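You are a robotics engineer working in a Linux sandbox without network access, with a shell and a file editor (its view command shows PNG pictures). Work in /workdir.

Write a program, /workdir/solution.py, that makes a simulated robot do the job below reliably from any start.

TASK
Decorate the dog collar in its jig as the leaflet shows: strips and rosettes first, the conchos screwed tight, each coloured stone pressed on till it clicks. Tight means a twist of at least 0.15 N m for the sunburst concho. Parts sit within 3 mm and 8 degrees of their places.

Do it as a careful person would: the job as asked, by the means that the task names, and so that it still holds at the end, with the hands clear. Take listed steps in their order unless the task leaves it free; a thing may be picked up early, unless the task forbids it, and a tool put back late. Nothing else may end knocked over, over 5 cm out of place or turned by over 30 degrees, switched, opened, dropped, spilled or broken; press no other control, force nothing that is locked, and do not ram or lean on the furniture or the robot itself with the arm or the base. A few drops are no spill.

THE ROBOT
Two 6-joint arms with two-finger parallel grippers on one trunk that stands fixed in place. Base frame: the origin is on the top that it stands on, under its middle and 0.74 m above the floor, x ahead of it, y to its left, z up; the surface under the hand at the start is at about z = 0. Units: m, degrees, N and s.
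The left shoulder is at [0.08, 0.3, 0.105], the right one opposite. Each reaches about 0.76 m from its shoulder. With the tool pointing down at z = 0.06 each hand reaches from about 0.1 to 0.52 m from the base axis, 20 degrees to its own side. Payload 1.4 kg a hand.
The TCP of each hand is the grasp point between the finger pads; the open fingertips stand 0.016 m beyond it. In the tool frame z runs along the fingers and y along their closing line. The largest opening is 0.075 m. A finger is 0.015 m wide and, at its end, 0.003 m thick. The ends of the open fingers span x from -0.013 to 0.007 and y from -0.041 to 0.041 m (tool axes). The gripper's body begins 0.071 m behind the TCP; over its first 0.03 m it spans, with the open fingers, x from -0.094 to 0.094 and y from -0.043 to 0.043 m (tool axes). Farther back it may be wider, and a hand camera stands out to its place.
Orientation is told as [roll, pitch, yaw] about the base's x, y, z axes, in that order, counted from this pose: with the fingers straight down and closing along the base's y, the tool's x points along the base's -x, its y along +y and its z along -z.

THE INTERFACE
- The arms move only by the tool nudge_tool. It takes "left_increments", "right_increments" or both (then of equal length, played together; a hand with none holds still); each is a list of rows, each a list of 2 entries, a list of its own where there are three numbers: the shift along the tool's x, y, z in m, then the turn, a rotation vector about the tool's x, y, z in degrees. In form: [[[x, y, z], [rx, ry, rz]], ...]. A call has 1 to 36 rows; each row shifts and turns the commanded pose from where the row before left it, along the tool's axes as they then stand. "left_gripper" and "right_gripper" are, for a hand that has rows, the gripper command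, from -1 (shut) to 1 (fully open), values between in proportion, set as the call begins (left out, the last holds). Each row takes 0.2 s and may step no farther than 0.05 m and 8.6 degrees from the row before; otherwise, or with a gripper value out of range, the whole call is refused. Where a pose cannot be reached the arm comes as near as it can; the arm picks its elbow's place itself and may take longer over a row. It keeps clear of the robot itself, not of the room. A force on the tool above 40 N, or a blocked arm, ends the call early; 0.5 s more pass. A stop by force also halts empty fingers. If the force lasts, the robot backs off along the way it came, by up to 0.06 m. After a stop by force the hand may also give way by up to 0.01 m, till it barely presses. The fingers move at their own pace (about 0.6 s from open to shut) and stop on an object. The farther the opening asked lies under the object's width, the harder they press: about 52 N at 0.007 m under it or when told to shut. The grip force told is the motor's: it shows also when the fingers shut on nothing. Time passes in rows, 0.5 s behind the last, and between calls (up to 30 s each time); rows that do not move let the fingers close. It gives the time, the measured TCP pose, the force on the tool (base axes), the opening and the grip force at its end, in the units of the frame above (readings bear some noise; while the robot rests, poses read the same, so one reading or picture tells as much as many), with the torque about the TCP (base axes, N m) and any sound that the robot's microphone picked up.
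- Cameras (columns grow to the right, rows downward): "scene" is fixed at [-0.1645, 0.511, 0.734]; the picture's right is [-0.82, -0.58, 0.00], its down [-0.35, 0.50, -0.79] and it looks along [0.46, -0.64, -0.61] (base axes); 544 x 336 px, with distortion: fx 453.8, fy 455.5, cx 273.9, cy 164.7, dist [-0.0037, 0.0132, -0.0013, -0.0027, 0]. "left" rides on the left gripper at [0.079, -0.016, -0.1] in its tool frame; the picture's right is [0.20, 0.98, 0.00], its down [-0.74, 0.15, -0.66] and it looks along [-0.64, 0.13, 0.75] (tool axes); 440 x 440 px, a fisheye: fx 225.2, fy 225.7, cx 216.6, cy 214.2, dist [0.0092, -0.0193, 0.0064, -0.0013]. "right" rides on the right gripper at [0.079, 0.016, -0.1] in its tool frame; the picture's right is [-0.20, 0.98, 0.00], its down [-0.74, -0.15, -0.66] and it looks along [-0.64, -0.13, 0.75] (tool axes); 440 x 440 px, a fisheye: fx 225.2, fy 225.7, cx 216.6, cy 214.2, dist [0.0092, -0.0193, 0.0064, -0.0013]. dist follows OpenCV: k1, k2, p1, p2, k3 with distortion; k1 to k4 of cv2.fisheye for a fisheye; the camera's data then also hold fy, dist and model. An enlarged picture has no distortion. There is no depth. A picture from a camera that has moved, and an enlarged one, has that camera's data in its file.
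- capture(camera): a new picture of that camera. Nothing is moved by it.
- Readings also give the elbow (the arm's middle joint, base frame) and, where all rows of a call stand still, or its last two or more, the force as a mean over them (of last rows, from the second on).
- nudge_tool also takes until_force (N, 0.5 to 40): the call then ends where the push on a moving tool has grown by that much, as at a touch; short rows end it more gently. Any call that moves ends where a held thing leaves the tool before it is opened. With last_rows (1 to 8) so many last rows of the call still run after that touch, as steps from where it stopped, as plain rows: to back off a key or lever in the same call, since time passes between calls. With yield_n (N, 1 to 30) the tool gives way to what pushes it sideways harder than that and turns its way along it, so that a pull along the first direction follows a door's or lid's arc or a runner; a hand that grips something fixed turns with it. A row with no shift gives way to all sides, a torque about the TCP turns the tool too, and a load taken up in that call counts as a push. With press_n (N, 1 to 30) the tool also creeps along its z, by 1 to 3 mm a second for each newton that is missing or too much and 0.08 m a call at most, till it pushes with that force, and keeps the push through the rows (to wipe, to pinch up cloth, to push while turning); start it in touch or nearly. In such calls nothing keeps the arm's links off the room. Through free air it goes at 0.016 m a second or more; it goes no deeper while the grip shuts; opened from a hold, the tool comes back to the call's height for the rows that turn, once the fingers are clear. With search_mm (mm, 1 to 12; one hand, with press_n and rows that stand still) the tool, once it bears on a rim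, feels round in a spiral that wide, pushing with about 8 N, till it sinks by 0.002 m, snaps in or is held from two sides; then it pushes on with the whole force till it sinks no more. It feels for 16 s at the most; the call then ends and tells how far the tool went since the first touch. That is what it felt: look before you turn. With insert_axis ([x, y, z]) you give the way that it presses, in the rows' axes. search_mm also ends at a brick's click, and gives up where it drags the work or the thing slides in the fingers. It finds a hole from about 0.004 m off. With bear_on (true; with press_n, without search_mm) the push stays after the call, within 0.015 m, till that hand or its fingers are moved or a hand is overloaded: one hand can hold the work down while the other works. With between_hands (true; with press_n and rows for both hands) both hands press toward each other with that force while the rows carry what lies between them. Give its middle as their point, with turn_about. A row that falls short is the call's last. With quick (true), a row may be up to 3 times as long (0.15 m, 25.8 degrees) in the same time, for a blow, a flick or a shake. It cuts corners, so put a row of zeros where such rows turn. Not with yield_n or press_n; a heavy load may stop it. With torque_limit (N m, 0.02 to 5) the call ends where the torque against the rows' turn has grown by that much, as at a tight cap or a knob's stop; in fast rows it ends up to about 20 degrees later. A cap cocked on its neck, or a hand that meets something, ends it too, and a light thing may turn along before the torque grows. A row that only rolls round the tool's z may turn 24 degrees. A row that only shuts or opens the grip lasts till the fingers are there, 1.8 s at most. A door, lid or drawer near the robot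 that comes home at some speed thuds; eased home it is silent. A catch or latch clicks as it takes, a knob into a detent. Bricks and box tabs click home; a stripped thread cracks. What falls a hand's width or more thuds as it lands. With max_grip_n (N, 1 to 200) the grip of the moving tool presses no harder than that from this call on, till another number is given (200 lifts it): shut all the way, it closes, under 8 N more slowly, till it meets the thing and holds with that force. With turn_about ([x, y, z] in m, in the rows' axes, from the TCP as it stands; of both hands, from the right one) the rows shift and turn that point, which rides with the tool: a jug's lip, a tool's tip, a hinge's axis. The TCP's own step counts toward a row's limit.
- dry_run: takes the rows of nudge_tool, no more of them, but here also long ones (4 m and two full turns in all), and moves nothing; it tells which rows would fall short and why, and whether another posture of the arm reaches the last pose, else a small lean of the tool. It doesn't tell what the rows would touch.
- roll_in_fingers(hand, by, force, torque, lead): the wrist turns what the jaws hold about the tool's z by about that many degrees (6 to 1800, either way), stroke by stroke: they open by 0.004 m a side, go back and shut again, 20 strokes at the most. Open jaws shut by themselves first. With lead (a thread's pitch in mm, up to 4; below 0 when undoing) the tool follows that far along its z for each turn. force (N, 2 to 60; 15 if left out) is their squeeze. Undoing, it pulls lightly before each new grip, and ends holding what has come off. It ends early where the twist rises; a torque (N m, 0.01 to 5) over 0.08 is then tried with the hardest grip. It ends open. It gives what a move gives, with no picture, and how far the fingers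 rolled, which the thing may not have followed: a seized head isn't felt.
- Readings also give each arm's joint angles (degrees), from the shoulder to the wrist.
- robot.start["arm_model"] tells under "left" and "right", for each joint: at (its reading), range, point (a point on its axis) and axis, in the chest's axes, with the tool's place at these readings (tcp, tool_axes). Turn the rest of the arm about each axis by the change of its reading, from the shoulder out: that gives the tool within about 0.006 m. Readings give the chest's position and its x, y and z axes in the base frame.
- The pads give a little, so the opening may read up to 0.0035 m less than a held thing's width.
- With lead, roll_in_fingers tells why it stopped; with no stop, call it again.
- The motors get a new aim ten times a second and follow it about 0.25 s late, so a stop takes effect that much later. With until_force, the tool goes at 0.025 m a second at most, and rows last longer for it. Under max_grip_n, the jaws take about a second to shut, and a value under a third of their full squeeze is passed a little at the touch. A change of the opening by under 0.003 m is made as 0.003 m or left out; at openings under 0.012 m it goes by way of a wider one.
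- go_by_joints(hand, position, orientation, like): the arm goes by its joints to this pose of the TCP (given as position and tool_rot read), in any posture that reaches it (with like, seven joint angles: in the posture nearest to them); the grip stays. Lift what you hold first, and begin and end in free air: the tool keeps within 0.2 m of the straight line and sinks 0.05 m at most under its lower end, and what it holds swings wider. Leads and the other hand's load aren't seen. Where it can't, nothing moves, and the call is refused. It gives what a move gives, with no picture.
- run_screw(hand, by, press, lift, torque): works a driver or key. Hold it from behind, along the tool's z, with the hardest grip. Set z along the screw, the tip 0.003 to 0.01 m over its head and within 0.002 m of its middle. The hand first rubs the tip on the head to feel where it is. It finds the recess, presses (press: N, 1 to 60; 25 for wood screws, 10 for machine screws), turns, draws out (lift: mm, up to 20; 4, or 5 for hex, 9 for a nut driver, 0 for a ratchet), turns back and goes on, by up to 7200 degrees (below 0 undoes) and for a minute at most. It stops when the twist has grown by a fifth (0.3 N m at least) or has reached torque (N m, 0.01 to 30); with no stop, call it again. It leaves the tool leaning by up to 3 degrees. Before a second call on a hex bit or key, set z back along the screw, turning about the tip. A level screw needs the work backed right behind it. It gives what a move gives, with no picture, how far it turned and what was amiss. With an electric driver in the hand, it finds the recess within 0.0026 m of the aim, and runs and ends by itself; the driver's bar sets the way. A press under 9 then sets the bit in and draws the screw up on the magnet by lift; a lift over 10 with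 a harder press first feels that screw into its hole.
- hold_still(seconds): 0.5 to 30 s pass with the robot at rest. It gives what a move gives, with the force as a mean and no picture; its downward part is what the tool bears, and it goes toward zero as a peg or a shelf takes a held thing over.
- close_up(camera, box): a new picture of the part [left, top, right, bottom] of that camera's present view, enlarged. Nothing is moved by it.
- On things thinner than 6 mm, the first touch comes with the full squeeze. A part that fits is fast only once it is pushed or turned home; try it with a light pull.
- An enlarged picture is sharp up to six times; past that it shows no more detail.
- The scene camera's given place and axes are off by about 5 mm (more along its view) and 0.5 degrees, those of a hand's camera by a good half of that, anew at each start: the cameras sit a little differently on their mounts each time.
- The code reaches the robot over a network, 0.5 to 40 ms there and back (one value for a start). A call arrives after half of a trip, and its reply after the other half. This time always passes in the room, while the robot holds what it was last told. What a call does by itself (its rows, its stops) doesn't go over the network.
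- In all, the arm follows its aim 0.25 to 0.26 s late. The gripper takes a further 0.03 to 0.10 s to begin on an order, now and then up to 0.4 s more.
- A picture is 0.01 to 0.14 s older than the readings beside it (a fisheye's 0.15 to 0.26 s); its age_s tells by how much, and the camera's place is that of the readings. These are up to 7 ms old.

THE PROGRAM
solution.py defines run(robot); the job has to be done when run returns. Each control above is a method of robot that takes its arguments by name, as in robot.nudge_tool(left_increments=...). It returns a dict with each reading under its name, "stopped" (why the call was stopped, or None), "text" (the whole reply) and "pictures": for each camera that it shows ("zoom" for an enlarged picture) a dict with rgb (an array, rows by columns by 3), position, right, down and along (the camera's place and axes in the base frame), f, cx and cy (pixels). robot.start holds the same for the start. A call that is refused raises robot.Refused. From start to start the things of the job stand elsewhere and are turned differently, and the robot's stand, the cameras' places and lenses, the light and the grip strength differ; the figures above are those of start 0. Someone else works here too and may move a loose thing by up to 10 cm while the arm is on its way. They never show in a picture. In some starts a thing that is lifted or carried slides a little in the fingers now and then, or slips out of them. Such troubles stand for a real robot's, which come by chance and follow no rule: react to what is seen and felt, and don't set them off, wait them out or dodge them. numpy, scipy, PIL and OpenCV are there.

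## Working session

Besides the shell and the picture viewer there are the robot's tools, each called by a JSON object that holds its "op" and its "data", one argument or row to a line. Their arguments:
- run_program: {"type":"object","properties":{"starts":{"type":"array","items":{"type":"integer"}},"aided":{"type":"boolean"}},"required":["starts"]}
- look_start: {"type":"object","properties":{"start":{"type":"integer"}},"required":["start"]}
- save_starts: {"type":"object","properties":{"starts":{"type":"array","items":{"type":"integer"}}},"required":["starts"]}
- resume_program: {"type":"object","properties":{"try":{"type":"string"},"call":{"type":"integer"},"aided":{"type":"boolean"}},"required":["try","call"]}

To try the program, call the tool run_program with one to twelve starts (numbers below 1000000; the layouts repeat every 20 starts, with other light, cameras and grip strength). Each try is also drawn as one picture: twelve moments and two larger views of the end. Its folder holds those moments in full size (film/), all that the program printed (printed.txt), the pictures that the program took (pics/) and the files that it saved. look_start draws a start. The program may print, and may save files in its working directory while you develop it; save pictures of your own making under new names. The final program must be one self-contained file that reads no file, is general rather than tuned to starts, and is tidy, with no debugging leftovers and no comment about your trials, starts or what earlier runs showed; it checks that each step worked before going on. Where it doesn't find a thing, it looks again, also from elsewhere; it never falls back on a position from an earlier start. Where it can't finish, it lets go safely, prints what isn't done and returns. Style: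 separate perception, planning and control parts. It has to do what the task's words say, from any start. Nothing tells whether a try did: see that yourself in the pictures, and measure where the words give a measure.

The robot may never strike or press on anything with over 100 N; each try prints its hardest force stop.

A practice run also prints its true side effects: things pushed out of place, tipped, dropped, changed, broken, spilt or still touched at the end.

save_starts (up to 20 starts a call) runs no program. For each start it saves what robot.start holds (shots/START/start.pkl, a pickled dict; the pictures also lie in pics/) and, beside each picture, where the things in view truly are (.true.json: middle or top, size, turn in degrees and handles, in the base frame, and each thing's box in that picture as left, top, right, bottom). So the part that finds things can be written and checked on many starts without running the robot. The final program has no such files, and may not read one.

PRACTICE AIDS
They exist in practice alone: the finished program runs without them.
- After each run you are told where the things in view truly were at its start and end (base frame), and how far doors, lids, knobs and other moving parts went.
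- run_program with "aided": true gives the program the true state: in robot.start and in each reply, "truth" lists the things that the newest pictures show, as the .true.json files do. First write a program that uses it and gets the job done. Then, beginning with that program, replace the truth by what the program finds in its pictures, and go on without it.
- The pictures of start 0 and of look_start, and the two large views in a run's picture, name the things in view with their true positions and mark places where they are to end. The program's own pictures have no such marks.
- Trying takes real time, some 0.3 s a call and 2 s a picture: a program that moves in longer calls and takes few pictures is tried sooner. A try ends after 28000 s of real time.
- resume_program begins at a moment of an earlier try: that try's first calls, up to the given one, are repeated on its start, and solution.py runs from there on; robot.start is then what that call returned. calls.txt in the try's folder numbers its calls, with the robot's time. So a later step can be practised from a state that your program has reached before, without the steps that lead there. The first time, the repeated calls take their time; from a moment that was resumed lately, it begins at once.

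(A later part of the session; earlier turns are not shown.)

```bash
cd /workdir && cat src/c_picture.py
```

```text
# ======================================================================================
# Perception
# ======================================================================================

class Picture:
    """One picture and its lens. Points are given in the camera's frame."""

    def __init__(self, data):
        self.rgb = np.asarray(data["rgb"], np.float32)
        self.focal = np.array([data["f"], data.get("fy") or data["f"]])
        self.centre = np.array([data["cx"], data["cy"]])
        self.size = np.array(self.rgb.shape[1::-1])
        self.fisheye = data.get("model") == "fisheye"
        self.distortion = data.get("dist")
        self.stated_pose = pose(data["position"],
                                np.array([data["right"], data["down"], data["along"]]).T)

    def bend(self, angles):
        k, square = self.distortion, angles ** 2
        return angles * (1 + square * (k[0] + square * (k[1] + square * (k[2] + square * k[3]))))

    def project(self, points):
        plane, depth = points[..., :2], points[..., 2:]
        if self.fisheye:
            radius = np.maximum(np.linalg.norm(plane, axis=-1, keepdims=True), 1e-12)
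            return self.centre + self.focal * plane / radius * self.bend(
                np.minimum(np.arctan2(radius, depth), 1.4))
        plane = plane / np.maximum(depth, 1e-3)
        if self.distortion is not None:
            k1, k2, p1, p2, k3 = self.distortion
            square = np.minimum((plane ** 2).sum(-1, keepdims=True), 1.0)
            plane = (plane * (1 + square * (k1 + square * (k2 + square * k3)))
                     + 2 * plane * (plane @ [[p2], [p1]]) + square * [p2, p1])
        return self.centre + self.focal * plane

    def rays(self, pixels):
        plane = (np.asarray(pixels, float) - self.centre) / self.focal
        if not self.fisheye:
            return unit(np.concatenate([plane, np.ones_like(plane[..., :1])], -1))
        bent = np.linalg.norm(plane, axis=-1, keepdims=True)
        angles = 2 * bent - self.bend(bent)
        return np.concatenate([unit(plane) * np.sin(angles), np.cos(angles)], -1)

    def shows(self, pixels, border=3.0):
        inside = ((pixels > border) & (pixels < self.size - 1 - border)).all(-1)
        if self.fisheye:
            inside &= np.linalg.norm((pixels - self.centre) / self.focal, axis=-1) < 1.0
        return inside

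    def sample(self, pixels, image=None):
        pixels = np.asarray(pixels, np.float32)
        grid = pixels.reshape(len(pixels), -1, 2)
        values = cv2.remap(self.rgb if image is None else image, grid, None, cv2.INTER_LINEAR,
                           borderMode=cv2.BORDER_REPLICATE)
        return values.reshape(pixels.shape[:-1] + (-1,))

    def find_edges(self, pixels, normals, colours, reach):
        """Seeks along each normal for a fall of its colour: the offset and the steepness."""
        step, rim = 0.5, 6
        offsets = step * np.arange(-np.ceil(reach / step) - rim, np.ceil(reach / step) + rim + 1)
        lines = pixels[:, None] + offsets[:, None] * normals[:, None]
        aside = normals[:, None, ::-1] * [1.2, -1.2]
        profile = sum(self.sample(lines + side * aside) for side in (-1, 0, 1)) / 3
        fall = -gaussian_filter1d((profile * colours[:, None]).sum(-1), max(1.6, reach / 5),
                                  axis=1, order=1)[:, rim - 1:1 - rim] / step
        offsets = offsets[rim:-rim]
        before, here, after = fall[:, :-2], fall[:, 1:-1], fall[:, 2:]
        peaks = np.where((here >= before) & (here > after), np.maximum(here, 0), 0)
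        best = (np.sqrt(peaks) * np.exp(-0.5 * (offsets / reach) ** 2)).argmax(1)
        at = np.arange(len(best)), best
        curvature = np.minimum(before[at] - 2 * here[at] + after[at], -1e-6)
        fine = np.clip(0.5 * (before[at] - after[at]) / curvature, -1, 1)
        return offsets[best] + step * fine, peaks[at]


@dataclass
class Look:
    """Pictures from one place of a camera, the widest first, and what hides things there."""

    pictures: list
    camera: np.ndarray
    blockers: list = field(default_factory=list)

    @property
    def eye(self):
        return self.camera[:3, 3]

    def local(self, points):
        return (points - self.eye) @ self.camera[:3, :3]

    def hidden(self, points, margin=0.5 * MM):
        """Whether a blocker, a solid with its pose in the camera's frame, hides each point."""
        local, hidden = self.local(points), np.zeros(len(points), bool)
        for solid, frame in self.blockers:
            into = inverse(frame)
            hidden |= solid.hides(into[:3, 3], apply(into, local), margin)
        return hidden

    def on_level(self, picture, pixels, height):
        """Where the rays through these pixels meet a level plane."""
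        rays = picture.rays(pixels) @ self.camera[:3, :3].T
        return self.eye + rays * ((height - self.eye[2]) / np.minimum(rays[..., 2:], -1e-3))

    def measure(self, edges, reach, pivot):
        """Seeks each edge in the sharpest picture that shows it.

        Gives for each edge in view how its place in the picture changes with a twist about
        the pivot, how far off it was found (both in pixels), and the steepness there.
        """
        edges = edges[~self.hidden(edges.points, 0.5 * MM + 0.3 * reach)]
        rows = [np.empty((0, 9))]
        for picture in sorted(self.pictures, key=lambda p: -p.focal[0]):
            shown = picture.shows(picture.project(self.local(edges.points)))
            if not shown.any():
                continue
            seen, edges = edges[shown], edges[~shown]
            pixels = picture.project(self.local(seen.points))
            slopes = np.stack([picture.project(self.local(seen.points + 1e-5 * axis)) - pixels
                               for axis in np.eye(3)], -1) / 1e-5
            normals = unit(np.einsum("nij,nj->ni", slopes, seen.along))[:, ::-1] * [1, -1]
            pulls = np.einsum("ni,nij->nj", normals, slopes)
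            sides = np.where((pulls * seen.outward).sum(1, keepdims=True) < 0, -1, 1)
            span = max(1.5, reach * picture.focal[0] / np.linalg.norm(pivot - self.eye))
            offsets, steepness = picture.find_edges(pixels, normals * sides, seen.colour, span)
            pulls *= sides
            rows.append(np.c_[pulls, np.cross(seen.points - pivot, pulls), offsets,
                              steepness * max(1.0, span / 8), np.full(len(seen), span)])
        return np.vstack(rows)


@dataclass
class Fit:
    """A rigid motion that lays a shape on the pictures, and how well they bear it out."""

    motion: np.ndarray
    information: np.ndarray
    in_view: int
    matched: int

    @property
    def support(self):
        return self.matched / max(self.in_view, 1)


def fit_edges(looks, edges_from, pivot, covariance, reaches):
    """Moves a shape till its edges, as edges_from(eye) gives them, meet those in the looks.

    The covariance is that of the shape's twist about the pivot beforehand; the reaches
    tell, round by round, how far from its place an edge is sought.
    """
    prior, twist = np.linalg.inv(covariance), np.zeros(6)
    for reach in reaches:
        moved = motion(twist, pivot)
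        rows = np.vstack([look.measure(edges_from(apply(inverse(moved), look.eye)).moved(moved),
                                       reach, apply(moved, pivot)) for look in looks])
        found = rows[rows[:, 7] > 1.5]
        slopes, offsets, noise = found[:, :6], found[:, 6], np.maximum(0.5, found[:, 8] / 4)
        trust = 0.3 * np.minimum(1.0, found[:, 7] / 6) / noise ** 2
        step = np.zeros(6)
        for softness in (4, 2, 1, 1, 1):
            weights = trust / (1 + ((offsets - slopes @ step) / (softness * noise)) ** 2)
            information = slopes.T @ (slopes * weights[:, None])
            step = np.linalg.solve(information + prior,
                                   slopes.T @ (weights * offsets) - prior @ twist)
        twist = twist_of(motion(step, apply(moved, pivot)) @ moved, pivot)
    matched = (np.abs(offsets - slopes @ step) < 1.6 * noise) & (found[:, 7] > 3)
    return Fit(motion(twist, pivot), information, len(rows), int(matched.sum()))


# --------------------------------------------------------------------------------------
# Finding the bench, and the cameras on it
# --------------------------------------------------------------------------------------

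def colour_features(rgb):
    """Brightness and two measures of hue, all of which only shift with the light."""
    logs = np.log(np.asarray(rgb, np.float32) + 12)
    return logs @ np.array([[0.3, 1.0, 1.5], [0.4, 0.0, -3.0], [0.3, -1.0, 1.5]], np.float32)


def level_grid(xs, ys, spacing, height):
    x, y = np.meshgrid(np.arange(*xs, spacing), np.arange(*ys, spacing), indexing="ij")
    return np.stack([x, y, np.full(x.shape, height)], -1)


def find_bench(look):
    """The bench's pose in the look's frame, from a top view of the table, and its score."""
    spacing, picture = 4 * MM, look.pictures[0]
    table = level_grid((-0.1, 0.72), (-0.8, 0.8), spacing, 0.01)
    pixels = picture.project(look.local(table))
    view = colour_features(picture.sample(pixels))
    shown = picture.shows(pixels)
    view[~shown] = np.median(view[shown], axis=0)
    best = (-1.0, np.eye(4))
    for yaw in np.arange(-30, 31, 2) * DEG:
        turned = pose(axes=rotation(yaw * UP))
        corners = apply(turned, rectangle((-0.05, 0.185), (-0.3, 0.275), 0))
        spans = np.c_[corners.min(0), corners.max(0)]
        patch = level_grid(spans[0], spans[1], spacing, 0)
        on_bench = apply(inverse(turned), patch)
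        model = colour_features(Bench.paint(on_bench))
        inside = within(on_bench, ((-0.05, 0.185), (-0.3, 0.275))).astype(np.float32)
        model = (model - model[inside > 0].mean(0)) * inside[..., None]
        scores = cv2.matchTemplate(view, model, cv2.TM_CCOEFF_NORMED) / np.sqrt(inside.mean())
        at = np.unravel_index(scores.argmax(), scores.shape)
        if scores[at] > best[0]:
            best = (float(scores[at]), shifted(turned, (table[at] - patch[0, 0]) * [1, 1, 0]))
    return best[1], best[0]


def match_bench(look, pivot, covariance):
    """The motion of the bench, within the covariance, that best matches its colours."""
    picture, random = look.pictures[0], np.random.default_rng(0)
    points = random.uniform([-0.06, -0.32, 0], [0.2, 0.29, 0], (3000, 3))
    points[:, 2] = Bench.height(points)
    points = points[picture.shows(picture.project(look.local(points)), 15)
                    & ~look.hidden(points, 8 * MM)
                    & (np.linalg.norm(points - look.eye, axis=1) < 0.45)][:500]
    if len(points) < 100:
        return np.eye(4)
    model = colour_features(Bench.paint(points))
    model = unit((model - model.mean(0)).ravel())
    prior, mean, scatter = np.linalg.inv(covariance), np.zeros(6), 1.5 * covariance
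    for blur, count in ((5, 1500), (4, 700), (3, 500), (2, 400), (1.5, 300), (1.2, 300), (1, 300)):
        image = colour_features(cv2.GaussianBlur(picture.rgb, (0, 0), blur))
        twists = random.multivariate_normal(mean, scatter, count)
        turns = Rotation.from_rotvec(twists[:, 3:]).as_matrix().transpose(0, 2, 1)
        places = pivot + twists[:, None, :3] + (points - pivot) @ turns
        seen = picture.sample(picture.project(look.local(places)), image)
        scores = unit((seen - seen.mean(1, keepdims=True)).reshape(count, -1)) @ model
        scores -= 0.002 * np.einsum("ni,ij,nj->n", twists, prior, twists)
        elite = twists[np.argsort(-scores)[:25]]
        mean, scatter = elite[:10].mean(0), 1.3 * np.cov(elite.T) + 0.002 * covariance
    return motion(mean, pivot)


class ArmModel:
    """Where the tool and its camera truly are for given joint readings, learnt from looks.

    The unknowns are an offset of each joint, a shift of the arm's foot, a turn of the
    tool and the sag of shoulder and elbow. What the newest look shows beyond them is
    kept as a correction.
    """

    DOUBT = np.r_[np.array([2, 1, 1, 4, 4, 4]) * DEG, 0.02, 0.03, 0.012, np.full(3, 0.3 * DEG),
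                  np.full(2, 1.5 * DEG)]
    ROUGHNESS = spread(0.7 * MM, 0.15 * DEG)

    def __init__(self, chain, base, mount):
        self.chain, self.base, self.mount = chain, base, mount
        self.values, self.covariance = np.zeros(len(self.DOUBT)), np.diag(self.DOUBT ** 2)
        self.correction = np.eye(4)
        self.sightings = []

    def levers(self, joints):
        tool, _, points = self.chain.solve(joints)
        return np.linalg.norm(tool[:2, 3] - points[1:3, :2], axis=1) - 0.25

    def offsets(self, joints):
        return self.values[:6] + np.r_[0, self.values[12:] * self.levers(joints), 0, 0, 0]

    def plain(self, joints):
        return (shifted(self.base, self.values[6:9])
                @ self.chain.forward(joints + self.offsets(joints))
                @ pose(axes=rotation(self.values[9:12])))

    def tool(self, joints):
        return self.correction @ self.plain(joints)

    def joints_for(self, tool, near=None):
        goal = (inverse(self.correction @ shifted(self.base, self.values[6:9])) @ tool
                @ pose(axes=rotation(-self.values[9:12])))
        true = self.chain.backward(goal, None if near is None else near + self.values[:6])
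        return None if true is None else true - self.offsets(true - self.values[:6])

    def jacobian(self, joints):
        """How the tool's twist in the bench frame follows the joints."""
        return np.kron(np.eye(2), self.base[:3, :3]) @ self.chain.jacobian(joints + self.values[:6])

    def sensitivity(self, joints):
        by_joints = self.jacobian(joints)
        by_turn = np.vstack([np.zeros((3, 3)), self.plain(joints)[:3, :3]])
        return np.c_[by_joints, np.eye(6, 3), by_turn, by_joints[:, 1:3] * self.levers(joints)]

    def uncertainty(self, joints):
        slopes = self.sensitivity(joints)
        return slopes @ self.covariance @ slopes.T + self.ROUGHNESS

    def learn(self, joints, camera, information):
        """Takes in where a look found the camera, with that finding's information."""
        weight = np.linalg.inv(np.linalg.inv(information + np.linalg.inv(spread(0.05, 0.2)))
                               + self.ROUGHNESS)
        self.sightings = [old for old in self.sightings[-80:]
                          if np.abs(old[0] - joints).max() > 4 * DEG] + [(joints, camera, weight)]
        for _ in range(3 if len(self.sightings) < 8 else 1):
            normal, pull = np.diag(self.DOUBT ** -2.0), -self.values / self.DOUBT ** 2
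            for posture, seen, weight in self.sightings:
                slopes = self.sensitivity(posture)
                error = difference(seen @ inverse(self.mount), self.plain(posture))
                if len(self.sightings) > 6:
                    weight = weight / (1 + error @ weight @ error / 30)
                normal, pull = normal + slopes.T @ weight @ slopes, pull + slopes.T @ weight @ error
            self.covariance = np.linalg.inv(normal)
            self.values = self.values + self.covariance @ pull
        self.correction = camera @ inverse(self.mount) @ inverse(self.plain(joints))


def slide_bench(look, doubt):
    """The shift of the bench along its length that best matches its colours."""
    picture = look.pictures[0]
    points = level_grid((-0.032, 0.168), (-0.42, 0.4), 4 * MM, 0.0).reshape(-1, 3)
    points[:, 2] = Bench.height(points * [1, 0, 0])
    pixels = picture.project(look.local(points))
    shown = picture.shows(pixels) & ~look.hidden(points, 4 * MM)
    if shown.sum() < 200:
        return np.eye(4)
    points, seen = points[shown], colour_features(picture.sample(pixels[shown]))
    seen = unit((seen - seen.mean(0)).ravel())

    def score(shift):
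        model = colour_features(Bench.paint(points - [0, shift, 0]))
        return seen @ unit((model - model.mean(0)).ravel()) - 0.001 * (shift / doubt) ** 2

    return pose([0, max(np.arange(-4 * doubt, 4 * doubt, 2 * MM), key=score), 0])


def locate_camera(look, pivot, covariance, edges_from):
    """Corrects the look's camera pose by the bench's edges; None where they don't fit."""
    def attempt(camera, reaches):
        trial = Look(look.pictures, camera, look.blockers)
        fit = fit_edges([trial], edges_from, pivot, 4 * covariance, np.array(reaches) * MM)
        trial.camera = inverse(fit.motion) @ camera
        return fit, trial

    doubt = np.sqrt(np.linalg.eigvalsh(covariance[:3, :3]).max())
    tries = [attempt(look.camera, (4, 2, 1, 0.5, 0.3))] if doubt < 3 * MM else []
    if not tries or tries[0][0].support < 0.6:
        wider = covariance + spread(3 * MM, 0.7 * DEG)
        for start in (np.eye(4), match_bench(look, pivot, wider)):
            _, trial = attempt(inverse(start) @ look.camera, (10, 7, 4, 2, 1))
            slide = slide_bench(trial, max(doubt, 4 * MM))
            tries.append(attempt(inverse(slide) @ trial.camera, (4, 2, 1, 0.5, 0.3)))
    fit, trial = max(tries, key=lambda tried: tried[0].matched)
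    if fit.support < (0.45 if doubt < 3 * MM else 0.65) or fit.matched < 60:
        return None
    look.camera = trial.camera
    return fit


def fit_mount(pictures, opening, mount):
    """The camera's true pose on the hand, from pictures of the fingers; None if they fail."""
    tips = Gripper.TIP * UP
    fit = fit_edges([Look(pictures, mount)], lambda eye: Gripper.edges(opening, eye), tips,
                    spread(3 * MM, 0.3 * DEG), np.array([7, 6, 4, 2.5, 1.5, 0.8, 0.4, 0.3]) * MM)
    return inverse(fit.motion) @ mount if fit.support > 0.5 else None
```

```bash
cd /workdir && cat src/f_hand.py; cat dev/harness.py; cat dev/common.py; cat build.sh
```

```text
# ======================================================================================
# Control
# ======================================================================================

class Trouble(Exception):
    """A step didn't go as planned."""


class Hand:
    """One arm with its gripper and camera. Tool poses are true ones, in the bench frame."""

    # The angle by which friction holds each joint off its aim, and each joint's stiffness.
    SLACK = np.array([0.3, 0.8, 0.5, 0.62, 0.58, 0.42]) * DEG
    STIFFNESS = np.array([80.0, 80.0, 80.0, 10.0, 10.0, 10.0])
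    MOST_ROWS = 36

    def __init__(self, robot, name, bench):
        self.robot, self.name = robot, name
        self.chain = Chain(robot.start, name)
        self.read(robot.start)
        self.aim = self.joints
        self.bias = np.zeros(6)
        self.heard = ""
        self.lens = Picture(robot.start["pictures"][name])
        mount = inverse(self.chain.forward(self.joints)) @ self.lens.stated_pose
        self.model = ArmModel(self.chain, inverse(bench), mount)

    # ---- readings

    def read(self, reply):
        told = Rotation.from_euler("xyz", reply[self.name + "_tool_rot"], degrees=True)
        rounded = np.array(reply[self.name + "_joint angles"])[Chain.JOINTS] * DEG
        exact = self.chain.backward(
            pose(reply[self.name + "_position"], told.as_matrix() @ TOOL_DOWN), rounded)
        self.joints = rounded if exact is None else exact
        self.opening = reply[self.name + "_opening"]
        self.reply = reply

    @property
    def tool(self):
        return self.model.tool(self.joints)

    def joints_for(self, tool, near=None):
        joints = self.model.joints_for(tool, self.joints if near is None else near)
        if joints is None or self.chain.margin(joints) < 0:
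            raise Trouble(f"the {self.name} hand can't reach a pose")
        return joints

    # ---- moves

    def jump(self, tool):
        """Goes to the pose by the robot's own path, which also tells what the arm aims at."""
        self.aim = self.model.joints_for(tool)
        goal = self.chain.forward(self.aim)
        turn = Rotation.from_matrix(goal[:3, :3] @ TOOL_DOWN).as_euler("xyz", degrees=True)
        self.read(self.robot.go_by_joints(hand=self.name, position=goal[:3, 3].tolist(),
                                          orientation=turn.tolist()))

    def play(self, postures, **options):
        """Aims the joints at these postures in turn, 0.2 s each; tells why it was stopped."""
        for first in range(0, len(postures), self.MOST_ROWS):
            rows, last = [], self.chain.forward(self.aim)
            for self.aim in postures[first:first + self.MOST_ROWS]:
                frame = self.chain.forward(self.aim)
                step, last = inverse(last) @ frame, frame
                rows.append([step[:3, 3].tolist(), (rotation_vector(step[:3, :3]) / DEG).tolist()])
            self.read(self.robot.nudge_tool(**{self.name + "_increments": rows}, **options))
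            if self.reply["stopped"]:
                self.aim = self.joints
                return self.reply["stopped"]
        return None

    def ramp(self, start, end, stride=0.03, turn=6 * DEG):
        """Postures from one to another, with the tool's place on a straight line."""
        first, last = self.chain.forward(start), self.chain.forward(end)
        shift = last[:3, 3] - first[:3, 3]
        count = int(max(np.linalg.norm(shift) / stride, np.abs(end - start).max() / turn,
                        np.linalg.norm(difference(last, first)[3:]) / turn)) + 1
        postures = []
        for share in np.arange(1, count + 1) / count:
            between = start + share * (end - start)
            frame = self.chain.forward(between)
            frame[:3, 3] = first[:3, 3] + share * shift
            straight = self.chain.backward(frame, between)
            fits = straight is not None and self.chain.margin(straight) > 0
            postures.append(straight if fits else between)
        return postures

    def travel(self, *tools, stride=0.03, **options):
        postures = [self.aim]
        for tool in tools:
            goal = self.model.joints_for(tool)
            postures += self.ramp(postures[-1], goal, stride)
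        return self.play(postures[1:] + [postures[-1]], **options)

    def quiver(self, joints):
        """A swing of all joints across their slack that leaves the tool's place nearly still."""
        signs = np.array([[1 - 2 * (code >> i & 1) for i in range(6)] for code in range(32)])
        swings = signs * self.SLACK
        shifts = swings @ self.model.jacobian(joints)[:3].T
        return swings[np.linalg.norm(shifts * [1, 1, 2], axis=1).argmin()]

    def shake_in(self, joints, strength=1.7, swings=14):
        """Postures that quiver ever less about these joints, so that friction lets them centre."""
        quiver = self.quiver(joints)
        sizes = np.linspace(strength, 0.6, swings) * (-1) ** np.arange(swings)
        return [joints + size * quiver for size in sizes for _ in range(2)] + [joints] * 2

    def settle(self, tool, tolerance=0.5 * MM, tries=4):
        """Brings the tool to a nearby pose in free air, as exactly as the joints allow."""
        goal = self.joints_for(tool)
        for _ in range(tries):
            self.play(self.ramp(self.aim, goal + self.bias, 0.01) + self.shake_in(goal + self.bias))
            self.bias = np.clip(self.bias + 0.6 * (goal - self.joints), -0.6 * DEG, 0.6 * DEG)
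            if np.linalg.norm(difference(tool, self.tool)[:3]) < tolerance:
                break

    def set_opening(self, opening, **options):
        command = float(np.clip(2 * opening / Gripper.FULL_OPENING - 1, -1, 1))
        return self.play([self.aim] * 5, **{self.name + "_gripper": command}, **options)

    # ---- pictures

    def blockers(self):
        frame = inverse(self.model.mount)
        return [(solid, frame) for solid in Gripper.fingers(self.opening) + [Gripper.BODY]]

    def zoom(self, camera, point, radius):
        """An enlarged picture of a ball about the point, for the camera at that pose."""
        local = apply(inverse(camera), point)
        size = float(self.lens.size.min())
        half = np.clip(self.lens.focal[0] * radius / np.linalg.norm(local), size / 12, size / 4)
        middle = np.clip(self.lens.project(local), half, size - half)
        box = np.r_[middle - half, middle + half].tolist()
        return Picture(self.robot.close_up(camera=self.name, box=box)["pictures"]["zoom"])

    def look(self, zooms=(), edges_from=Bench().edges, blockers=()):
        """Takes pictures, wide and enlarged, and finds in them where the camera is."""
        tool = self.tool
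        camera = tool @ self.model.mount
        pictures = [Picture(self.robot.capture(camera=self.name)["pictures"][self.name])]
        pictures += [self.zoom(camera, point, radius) for point, radius in zooms]
        look = Look(pictures, camera, self.blockers() + list(blockers))
        look.fit = locate_camera(look, tool[:3, 3], self.model.uncertainty(self.joints), edges_from)
        if look.fit:
            self.model.learn(self.joints, look.camera, look.fit.information)
        return look

    def calibrate_mount(self):
        mount = self.model.mount
        pictures = [self.zoom(mount, np.array([0, side * self.opening / 2, 3 * MM]), 0.026)
                    for side in (-1, 1)]
        found = fit_mount(pictures, self.opening, mount)
        if found is not None:
            self.model.mount = found
        return found is not None

# ---- dev harness
import pickle as _pickle, time as _time, traceback as _tb
class Rec:
    def __init__(s,robot):
        s.robot=robot; s.log=[('start',{},robot.start)]; s.Refused=robot.Refused; s.start=robot.start; s.n=0; s.truth=robot.start.get('truth')
    def __getattr__(s,n):
        def f(**k):
            r=getattr(s.robot,n)(**k); s.n+=1
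            if r.get('truth') is not None: s.truth=r['truth']
            s.log.append((n,k,r)); return r
        return f
    def note(s,name,**k): s.log.append(('note',name,k))
    def save(s,name='log.pkl'): _pickle.dump(s.log,open(name,'wb'))
np.set_printoptions(suppress=True,linewidth=200,precision=2)
def run(robot):
    global REC
    REC=Rec(robot)
    try: main(REC)
    except Exception: print(_tb.format_exc())
    finally: REC.save()
import sys,pickle,time,glob
exec(''.join(open(f).read() for f in sorted(glob.glob('/workdir/src/[a-z]_*.py'))))
from scipy.optimize import least_squares
np.set_printoptions(suppress=True,linewidth=200,precision=2)
U=np.array([MM]*3+[DEG]*3)
def mkpic(d):
    p=Picture.__new__(Picture); p.__dict__.update(d); p.rgb=np.asarray(p.rgb,np.float32); return p
def mklook(k):
    return Look([mkpic(d) for d in k['look']['pictures']],k['look']['camera'],[(s,inverse(k['mount'])) for s in Gripper.fingers(k['opening'])+[Gripper.BODY]])
def notes(pattern,name='look'):
    out=[]
    for d in sorted(glob.glob('/workdir/runs/'+pattern)):
        try: log=pickle.load(open(d+'/log.pkl','rb'))
        except FileNotFoundError: continue
        for n,k,r in log:
            if n=='note' and k==name: r['dir']=d.split('/')[-1]; out.append(r)
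    return out
def show(look,i,edges=None,crop=None,size=None,gamma=0.8,label=None):
    p=look.pictures[i]; im=(255*(np.clip(p.rgb[:,:,::-1],0,255)/255)**gamma).astype(np.uint8); o=np.zeros(2)
    if crop is not None:
        c=p.project(look.local(crop[0])); r=crop[1]*p.focal[0]/np.linalg.norm(crop[0]-look.eye); o=np.round(c-r); n=int(2*r)
        im=cv2.warpAffine(im,np.array([[1,0,-o[0]],[0,1,-o[1]]]),(n,n))
    s=(size or im.shape[1])/im.shape[1]; im=cv2.resize(im,None,fx=s,fy=s,interpolation=cv2.INTER_CUBIC if s>1 else cv2.INTER_AREA)
    if size: im=cv2.resize(im,(size,size))
    if edges is not None:
        e=edges[~look.hidden(edges.points)]
        for u in p.project(look.local(e.points)):
            u=(u-o+.5)*s-.5
            if abs(u).max()<3000: cv2.circle(im,tuple(np.round(u*8).astype(int)),6,(0,255,0),-1,cv2.LINE_AA,3)
    if label: cv2.putText(im,label,(2,12),0,0.4,(0,255,255),1)
    return im
def sheet(ims,cols,name='/workdir/pics/m1.png'):
    ims=list(ims); ims+=[np.zeros_like(ims[0])]*(-len(ims)%cols)
    cv2.imwrite(name,np.vstack([np.hstack(ims[i:i+cols]) for i in range(0,len(ims),cols)]))
def measure_idx(look,edges,reach,pivot):
    """dev version: returns index, pulls, offsets, steepness"""
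    idx=np.arange(len(edges)); keep=~look.hidden(edges.points,0.7*MM); out=[]
    for picture in sorted(look.pictures,key=lambda p:-p.focal[0]):
        shown=keep&picture.shows(picture.project(look.local(edges.points))); keep&=~shown
        if not shown.any(): continue
        r=Look([picture],look.camera).measure(edges[shown],reach,pivot); out.append(np.c_[r,idx[shown]])
    return np.vstack(out) if out else np.zeros((0,10))
def bundle(items,make,v0,sd,reaches,names=None):
    """items: dict(look, frame, cov, pivot); make(v,item)->shape with edges(eye); frames get refined"""
    v=np.array(v0,float); sd=np.array(sd,float)
    for it in items: it['tw']=np.zeros(6)
    for reach in reaches:
        H=np.diag(sd**-2.); g=-(v-v0)/sd**2; keep=[]; allr=[]; cache={}
        def shapes(it):
            key=it.get('key')
            if key not in cache: cache[key]=[make(v,it)]+[make(v+1e-3*np.eye(len(v))[j],it) for j in range(len(v))]
            return cache[key]
        for it in items:
            l=it['look']; F=motion(it['tw'],it['pivot'])@it['frame']; eye=apply(inverse(F),l.eye); S=shapes(it); e=S[0].edges(eye); ew=e.moved(F)
            r=measure_idx(l,ew,reach*MM,it['pivot']); it['n']=len(r); r=r[r[:,7]>2.5]; i=r[:,9].astype(int); D=[]
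            for s in S[1:]:
                e2=s.edges(eye); D.append((((e2.points-e.points)@F[:3,:3].T)[i]*r[:,:3]).sum(1)/1e-3 if len(e2)==len(e) else np.zeros(len(i)))
            A=r[:,:6]; B=np.clip(np.array(D).T,-40,40); y=r[:,6]; nz=np.maximum(0.5,r[:,8]/4); Pi=np.linalg.inv(it['cov']); st=np.zeros(6)
            for soft in (3,2,1,1):
                w=np.minimum(1,r[:,7]/6)/nz**2/(1+((y-A@st)/(soft*nz))**2); Haa=A.T@(A*w[:,None])+Pi; ga=A.T@(w*y)-Pi@it['tw']; st=np.linalg.solve(Haa,ga)
            Hab=A.T@(B*w[:,None]); X=np.linalg.solve(Haa,Hab); H+=B.T@(B*w[:,None])-Hab.T@X; g+=B.T@(w*y)-Hab.T@st; keep.append((st,X)); allr.append(y-A@st)
            it['support']=(abs(y-A@st)<0.8).sum()/max(it['n'],1); it['res']=(i,y-A@st,e)
        dv=np.linalg.solve(H,g); v+=dv
        for it,(st,X) in zip(items,keep): it['tw']=it['tw']+st-X@dv
    for it in items: it['fitted']=motion(it['tw'],it['pivot'])@it['frame']
    print('median res',np.median(abs(np.concatenate(allr))).round(3),'support',np.array([it['support'] for it in items]))
    print(' '.join('%s=%.2f(%.2f)'%t for t in zip(names or range(len(v)),v,np.sqrt(np.diag(np.linalg.inv(H))))))
    make(v,items[0]); return v
#!/bin/bash
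cd /workdir; cat src/[a-z]_*.py "$@" > solution.py; python3 -c "import solution"
```

```bash
cd /workdir && cat dev/e6.py; echo ------; cat dev/e8.py
```

```text
U=np.array([MM]*3+[DEG]*3)
LOG=open('verbose.txt','w')
def say(*a): print(*a,file=LOG,flush=True)
def down(p,yaw=0,pitch=0): return pose(p,rotation(UP*yaw*DEG)@rotation([0,-pitch*DEG,0])@TOOL_DOWN)
def fit_part(looks, shape, frame, covariance, reaches):
    pivot = apply(frame, shape.HEIGHT / 2 * UP)
    fit = fit_edges(looks, lambda eye: shape.edges(apply(inverse(frame), eye)).moved(frame), pivot, covariance, np.array(reaches)*MM)
    return fit.motion @ frame, fit
def best_fit(looks,shape,frame,cov,reaches=(3,2,1,0.5,0.3,0.2)):
    yaws=(0,10,20) if shape.name=='concho' else (0,7.5,15) if shape.name=='rosette' else (0,)
    F,fit=max((fit_part(looks,shape,frame@pose(axes=rotation(UP*y*DEG)),cov,reaches) for y in yaws),key=lambda t:t[1].matched)
    if shape.period: d=yaw_of(inverse(frame)@F); F=F@pose(axes=rotation(UP*(wrapped(d,shape.period)-d)))
    return F,fit
BENCH=Bench(); COLLAR=Collar()
def glide(h,tool,speed=0.6*MM,tail=12,strength=1.7,**k):
    goal=h.joints_for(tool)+h.bias; start=h.aim
    n=max(2,int(np.linalg.norm(difference(h.chain.forward(goal),h.chain.forward(start))[:3])/speed))
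    qv=h.quiver(goal)
    Q=[start+(goal-start)*(i+1)/n+strength*qv*(-1)**(i//2) for i in range(n-n%4+4) ]
    Q=[start+(goal-start)*min(1,(i+1)/n)+strength*qv*(-1)**(i//2) for i in range(n-n%4+4)]
    return h.play(Q+h.shake_in(goal,strength,tail),**k)
PLACED=[]
def unhid(e,eye):
    for s,F in PLACED:
        I=inverse(F); e=e[~s.solid.hides(apply(I,eye),apply(I,e.points),0.2*MM)]
    return e
def pins(eye): return unhid(Edges.join([p.edges(eye) for p in COLLAR.pins]),eye)
def landmarks(eye): return BENCH.edges(eye)+pins(eye)
def follow(h,tools,lead=0.8,**k):
    Q=[h.aim]
    for T in tools: Q.append(h.joints_for(T,Q[-1]))
    Q=np.array(Q[1:]); V=np.gradient(Q,axis=0)
    Q=Q+lead*h.SLACK*np.clip(V/(0.1*DEG),-1,1)
    return h.play(list(Q)+[Q[-1]],**k)
def swirl(h,tool,radius,rows=48,strength=1.7):
    goal=h.joints_for(tool)+h.bias; start=h.aim; qv=h.quiver(goal); Ji=np.linalg.inv(h.model.jacobian(goal)); Q=[]
    for i in range(rows):
        u=(i+1)/rows; rr=radius*np.sin(np.pi*u**1.5)**.7 if u<1 else 0; a=2*np.pi*i/14
        Q.append(start+(goal-start)*min(1,4*u)+Ji@np.r_[rr*np.cos(a),rr*np.sin(a),0,0,0,0]+strength*qv*(-1)**(i//2))
    return h.play(Q+h.shake_in(goal,strength,10))
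def main(r):
    ros=sorted([t['centre'] for t in r.start['truth'] if 'rosette' in t['name']],key=lambda c:c[1])
    org=np.array([ros[0][0]-0.085,ros[0][1]+0.215,0])
    p=Picture(r.start['pictures']['scene']); B,sc=find_bench(Look([p],p.stated_pose))
    things=[(t['name'],np.array(t['centre'])-org,t) for t in r.start['truth'] if t['name'] in('stone stud','sunburst concho','leather rosette','leather overlay strip')]
    h=Hand(r,'right',B); sg=-1; home=h.tool
    def look(tag,zooms=(),edges=landmarks,blockers=(),**k):
        P=h.tool; l=h.look(zooms,edges,blockers)
        say(r.n,'look',tag,'FAIL' if not l.fit else (difference(h.tool,P)/U,round(l.fit.support,2)))
        r.note('look',tag=tag,h=h.name,q=h.joints,look=dict(pictures=[x.__dict__ for x in l.pictures],camera=l.camera),mount=h.model.mount,opening=h.opening,ok=bool(l.fit),**k)
        return l
    def extra():
        return {k:v for k,v in h.reply.items() if not k.startswith(('left_','right_','chest','right joints')) and k not in('text','stopped','pictures','truth')}
    def state(tag,T):
        say(r.n,tag,'err',difference(h.tool,T)/U,'F',h.reply['right_force'],h.reply['right_ft_torque'],'op',h.opening,h.reply['right_gripper_force'],h.reply['stopped'],extra())
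    h.jump(shifted(home,[-0.03,0,0.0]))
    h.travel(down([0.07,sg*0.22,0.16],0,5)); look('survey')
    h.travel(down([0.08,sg*0.13,0.10],0,0)); look('fingers'); say('mount',h.calibrate_mount()); look('fingers')
    def nearest(kind,p): return min((t for t in things if kind in t[0]),key=lambda t:np.linalg.norm(t[1][:2]-p))

    def pick(shape,kind,near,yaw,low,width,force):
        n,c,t=nearest(kind,near); F=pose([c[0],c[1],t['foot_top_z'][0]],rotation(UP*DEG*(t['yaw']+90 if kind=='strip' else 11.25)))
        R=shape.POINT if kind=='strip' else shape.RADIUS
        def G(F): return down(F[:3,3]+[0,0,Gripper.TIP+low],yaw+(yaw_of(F)/DEG if kind=='strip' else 0))
        for i in range(2):
            h.travel(shifted(h.tool,[0,0,0.03]),shifted(G(F),[0,0,0.05]),shifted(G(F),[0,0,0.025]),right_gripper=(width+0.010)/0.0375-1,max_grip_n=force)
            l=look('over',[(F[:3,3],R+0.012)])
            t=min((t for t in r.truth if kind in t['name']),key=lambda t:np.linalg.norm(t['centre']-org-F[:3,3])); c=t['centre']-org
            if np.linalg.norm((c-F[:3,3])[:2])<0.004: break
            F=pose([c[0],c[1],t['foot_top_z'][0]])
        if kind=='stone': shape=max((Stone(c) for c in('red','white','blue')),key=lambda s:best_fit([l],s,F,spread([3*MM,3*MM,0.4*MM],[0.5*DEG,0.5*DEG,5*DEG]))[1].matched)
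        F2,fit=best_fit([l],shape,F,spread([3*MM,3*MM,0.4*MM],[0.5*DEG,0.5*DEG,5*DEG])); say('  part',difference(F2,F)/U,fit.support); F=F2
        T=shifted(G(F),[0,0,shape.HEIGHT-low+0.003]); h.settle(T,tries=2); state('pre',T)
        l=look('pre',[(F[:3,3],R+0.008)]); F2,fit=best_fit([l],shape,F,spread([1*MM,1*MM,0.4*MM],[0.5*DEG,0.5*DEG,5*DEG])); say('  part',difference(F2,F)/U,fit.support); F=F2
        T=G(F); glide(h,shifted(T,[0,0,-0.0007])); state('down',T)
        h.set_opening(0); h.play([h.aim]*4); state('shut',T); grip=inverse(h.tool)@F
        h.travel(shifted(T,[0,0,0.012]),shifted(T,[0,0,0.03]),stride=0.004); state('lift',T)
        return shape,grip,R
    def inhand(l,shape,grip):
        lt=Look(l.pictures,h.model.mount,h.blockers())
        g,fit=best_fit([lt],shape,grip,spread([1.5*MM,1*MM,0.15*MM],[1*DEG,3*DEG,3*DEG])); say('  grip',difference(g,grip)/U,fit.support,g[:3,3]/MM); return g

    def collar(l,y):
        st=COLLAR.stitches; st=st[abs(st.points[:,1]-y)<0.05]
        fit=fit_edges([l],lambda eye:unhid(st,eye)+pins(eye),np.array([0,y,0.0143]),spread(1*MM,0.4*DEG),np.array([1,0.6,0.4,0.3,0.2])*MM)
        say('  collar',twist_of(fit.motion,np.array([0,y,0.0143]))/U,fit.matched,fit.in_view); return fit.motion
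    def place(shape,grip,R,y,top,final,yaw=None):
        def sight(tag):
            nonlocal grip
            blk=[(shape.solid,inverse(h.model.mount)@grip)]
            l=look(tag,[((h.tool@grip)[:3,3]-[0,0,0.004],max(R+0.008,0.033))],blockers=blk,grip=grip); grip=inhand(l,shape,grip); C=collar(l,y)
            now=inverse(C)@h.tool@grip; say('  PART at',(now[:3,3]-[0,y,0])/MM,rotation_vector(now[:3,:3])/DEG); return C,now[:3,3]-[0,y,0]
        def goal(C,z): return C@pose([0,y,z],rotation(UP*(0 if shape.name=='strip' else yaw_of(h.tool@grip))))@inverse(grip)
        T=goal(np.eye(4),top); h.travel(shifted(h.tool,[0,0,0.02]),shifted(T,[0,0,0.035]),shifted(T,[0,0,0.015]))
        C,at=sight('hover'); T=goal(C,top+0.0025); h.settle(T,tries=3); state('hover',T)
        C,at=sight('hover'); T=goal(C,top-0.004); glide(h,T); state('in',T)
        for i in range(4):
            C,at=sight('in')
            if at[2]<top-0.0015: break
            T=goal(C,top-0.003); swirl(h,T,(1.5+i)*MM); state('swirl',T)
        T=goal(C,final); glide(h,T); state('home',T); sight('home')
        return T,grip,C
    def leave(width,y,R):
        h.set_opening(width+0.006); h.travel(shifted(h.tool,[0,0,0.03]),stride=0.005); return look('after',[(np.array([0,y,0.017]),R+0.01)])
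    def flat(kind):
        c=[t for t in things if kind in t[0] and t[2]['tilt']<2 and 0.064<t[1][0]<0.13 or kind in t[0] and t[2]['tilt']<2 and t[1][1]<-0.3 and t[1][0]<0.15]
        t=min(c,key=lambda t:np.linalg.norm(t[1][:2]+org[:2]-[0.2,-0.25])); return t[1][:2]
    s,g,R=pick(Strip(),'strip',[0.15,-0.19],90,0,0.0257,15); place(s,g,R,-0.128,0.0222,0.0148); PLACED.append((s,pose([0,-0.128,0.0143]))); leave(0.0257,-0.128,R)
    s,g,R=pick(Stone('red'),'stone',flat('stone'),0,0.0025,0.016,200); y={'white':-0.096,'red':-0.128,'blue':-0.160}[s.colour]; say(s.colour); T,g,C=place(s,g,R,y,0.0222,0.0175)
    base=h.aim.copy()
    for f in (0,8,16,25,38):
        h.play([base+h.model.jacobian(h.joints).T@np.r_[0,0,-f*u,0,0,0]/h.STIFFNESS for u in (.25,.5,.75,1,1,1)]); state('press %d'%f,T)
        glide(h,shifted(T,[0,0,0.002])); state('pull',T)
        l=look('pressed',[(np.array([0,y,0.02]),0.033)]); g=inhand(l,s,g); say('  part at',(inverse(collar(l,y))@h.tool@g)[:3,3]/MM)
        glide(h,T)
    leave(0.016,y,R)
    T=down([0,y,0.029+0.016+0.003]); h.set_opening(0); h.settle(T); base=h.aim.copy()
    for f in (8,16,25,38):
        h.play([base+h.model.jacobian(h.joints).T@np.r_[0,0,-f*u,0,0,0]/h.STIFFNESS for u in (.25,.5,.75,1,1,1)]); state('top press %d'%f,T)
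    h.play([base]*4); leave(0.016,y,R)
    s,g,R=pick(Rosette('red'),'rosette',[0.085,-0.215],0,-0.0005,0.0366,15); place(s,g,R,0,0.0228,0.0153); PLACED.append((s,pose([0,0,0.0143]))); leave(0.0366,0,R)
    def flat(kind):
        c=[t for t in things if kind in t[0] and t[2]['tilt']<2 and 0.064<t[1][0]<0.13 or kind in t[0] and t[2]['tilt']<2 and t[1][1]<-0.3 and t[1][0]<0.15]
        return min(c,key=lambda t:np.linalg.norm(t[1][:2]+org[:2]-[0.2,-0.25]))[1][:2]
    s,g,R=pick(Concho(),'concho',flat('concho'),110,0.003,0.027,40); T,g,C=place(s,g,R,0,0.0228,0.0170)
    part=h.tool@g; say('J',h.aim/DEG); PLACED.append((s,pose([0,0,0.018])))
    def at(yaw,z): return C@down([0,0,z+0.019],yaw)
    def see(tag):
        nonlocal part,C
        l=look(tag,[(np.array([0,0,0.02]),0.033)]); C=collar(l,0)
        part,fit=best_fit([l],s,pose([0,0,part[2,3]]),spread([0.2*MM,0.2*MM,1.5*MM],[1*DEG,1*DEG,8*DEG]).copy()); part=inverse(C)@part; say('  concho',twist_of(part,np.zeros(3))/U,round(fit.support,2),'tool',h.tool[:3,3]/MM)
    tight=False; z=part[2,3]
    for stroke in range(12):
        for a in (110,65,20,-25):
            stop=follow(h,[at(b,z-0.0007) for b in np.linspace(a,a-45,7)]); lag=(h.aim-h.joints)/DEG
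            say('   turn',a-45,'lag',lag[5].round(2),'T',h.reply['right_ft_torque'][2],extra())
            if lag[5]>1.3: tight=True; break
        if tight:
            a-=45
            if a<-40:
                h.set_opening(0.037); follow(h,[at(b,z+0.002) for b in np.linspace(a,110,24)]); h.settle(at(110,z),tries=1); a=110
            h.set_opening(0,max_grip_n=200); h.play([h.aim]*3)
            for b in np.arange(a,a-45,-1.5):
                follow(h,[at(b,z),at(b-1.5,z)]); lag=(h.aim-h.joints)/DEG
                say('   tighten',b-1.5,'lag',lag[5].round(2),'T',h.reply['right_ft_torque'],h.reply['right_gripper_force'],h.reply['stopped'],extra())
                if h.reply['stopped']: break
        h.set_opening(0.037); see('stroke'); z=part[2,3]
        if tight: break
        follow(h,[at(b,z+0.002) for b in np.linspace(-70,110,24)])
        h.settle(at(110,z),tries=1); h.set_opening(0,max_grip_n=20); h.play([h.aim]*3)
    leave(0.031,0,R)
------
U=np.array([MM]*3+[DEG]*3)
def down(p,yaw=0,pitch=0): return pose(p,rotation(UP*yaw*DEG)@rotation([0,-pitch*DEG,0])@TOOL_DOWN)
def leant(h,tool):
    foot=apply(h.model.base,h.chain.points[0]); outward=unit((tool[:3,3]-foot)*[1,1,0])
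    for lean in np.arange(0,60,3)*DEG:
        T=pose(tool[:3,3],rotation(lean*np.cross(outward,UP))@tool[:3,:3]); q=h.model.joints_for(T)
        if q is not None and h.chain.margin(q)>2*DEG: return T
def main(r):
    ros=sorted([t['centre'] for t in r.start['truth'] if 'rosette' in t['name']],key=lambda c:c[1])
    org=np.array([ros[0][0]-0.085,ros[0][1]+0.215,0]); r.note('org',org=org)
    p=Picture(r.start['pictures']['scene']); B,sc=find_bench(Look([p],p.stated_pose))
    things=[t for t in r.start['truth'] if t['name'] in('stone stud','sunburst concho','leather rosette','leather overlay strip')]
    done=set(); out=[]
    for name,sg in (('right',-1),('left',1)):
        h=Hand(r,name,B); h.jump(shifted(h.tool,[-0.03,0,0.0]))
        views=[(x,y) for x,y in ((0.13,-0.24),(0.035,-0.24),(0.035,-0.08),(0.13,-0.08),(0.13,0.08),(0.035,0.08),(0.035,0.24),(0.13,0.24))[::-sg] if (apply(B,[x,y,0])[1]>0)==(sg>0)]
        for i,(x,y) in enumerate(views):
            h.travel(leant(h,down([x,y,0.15],0,3))); h.play([h.aim]*2)
            l=h.look(); cam=l.camera
            if i<2:
                pics=[h.zoom(h.model.mount,np.array([0,side*h.opening/2,3*MM]),0.026) for side in(-1,1)]
                r.note('fingers',h=name,pics=[x.__dict__ for x in pics],mount=h.model.mount,opening=h.opening)
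            zs=[]
            for t in r.truth:
                if t['name'] not in('stone stud','sunburst concho','leather rosette','leather overlay strip'): continue
                c=np.array(t['centre'])-org; key=tuple(np.round(c[:2],2))
                if key in done or np.linalg.norm(c[:2]-cam[:2,3]-[0.1,0])>0.17 or l.hidden(c[None],0.012)[0] or not l.pictures[0].shows(l.pictures[0].project(l.local(c)),15): continue
                done.add(key); l.pictures.append(h.zoom(cam,c,0.06 if 'strip' in t['name'] else 0.03)); zs.append(t)
            r.note('look',tag='survey',h=name,q=h.joints,look=dict(pictures=[x.__dict__ for x in l.pictures],camera=l.camera),mount=h.model.mount,opening=h.opening,ok=bool(l.fit),truth=r.truth,org=org,zoomed=zs,view=(x,y))
            out.append('%.2f'%l.fit.support if l.fit else 'FAIL')
        h.travel(leant(h,down(apply(inverse(B),[0.25,sg*0.30,0.14])*[1,0,1]+[0,min(0.42,apply(inverse(B),[0.25,sg*0.31,0])[1]),0])))
    print(*out,len(done))
    if abs(org[1]+0.2)<0.01:
        h=Hand(r,'right',np.eye(4)); h.read(r.hold_still(seconds=0.5)); h.jump(down([0.3,-0.3,0.1])); T0=h.chain.forward(h.aim)
        for yaw in (0,30,60,90):
            res=[]
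            for x in (0.21,0.19,0.17,0.15,0.13,0.11):
                s=inverse(T0)@down([x,-0.3,0.035],yaw); t=r.dry_run(right_increments=[[s[:3,3].tolist(),(rotation_vector(s[:3,:3])/DEG).tolist()]])['text']; res.append((x,t))
            r.note('dry',yaw=yaw,res=res)
```

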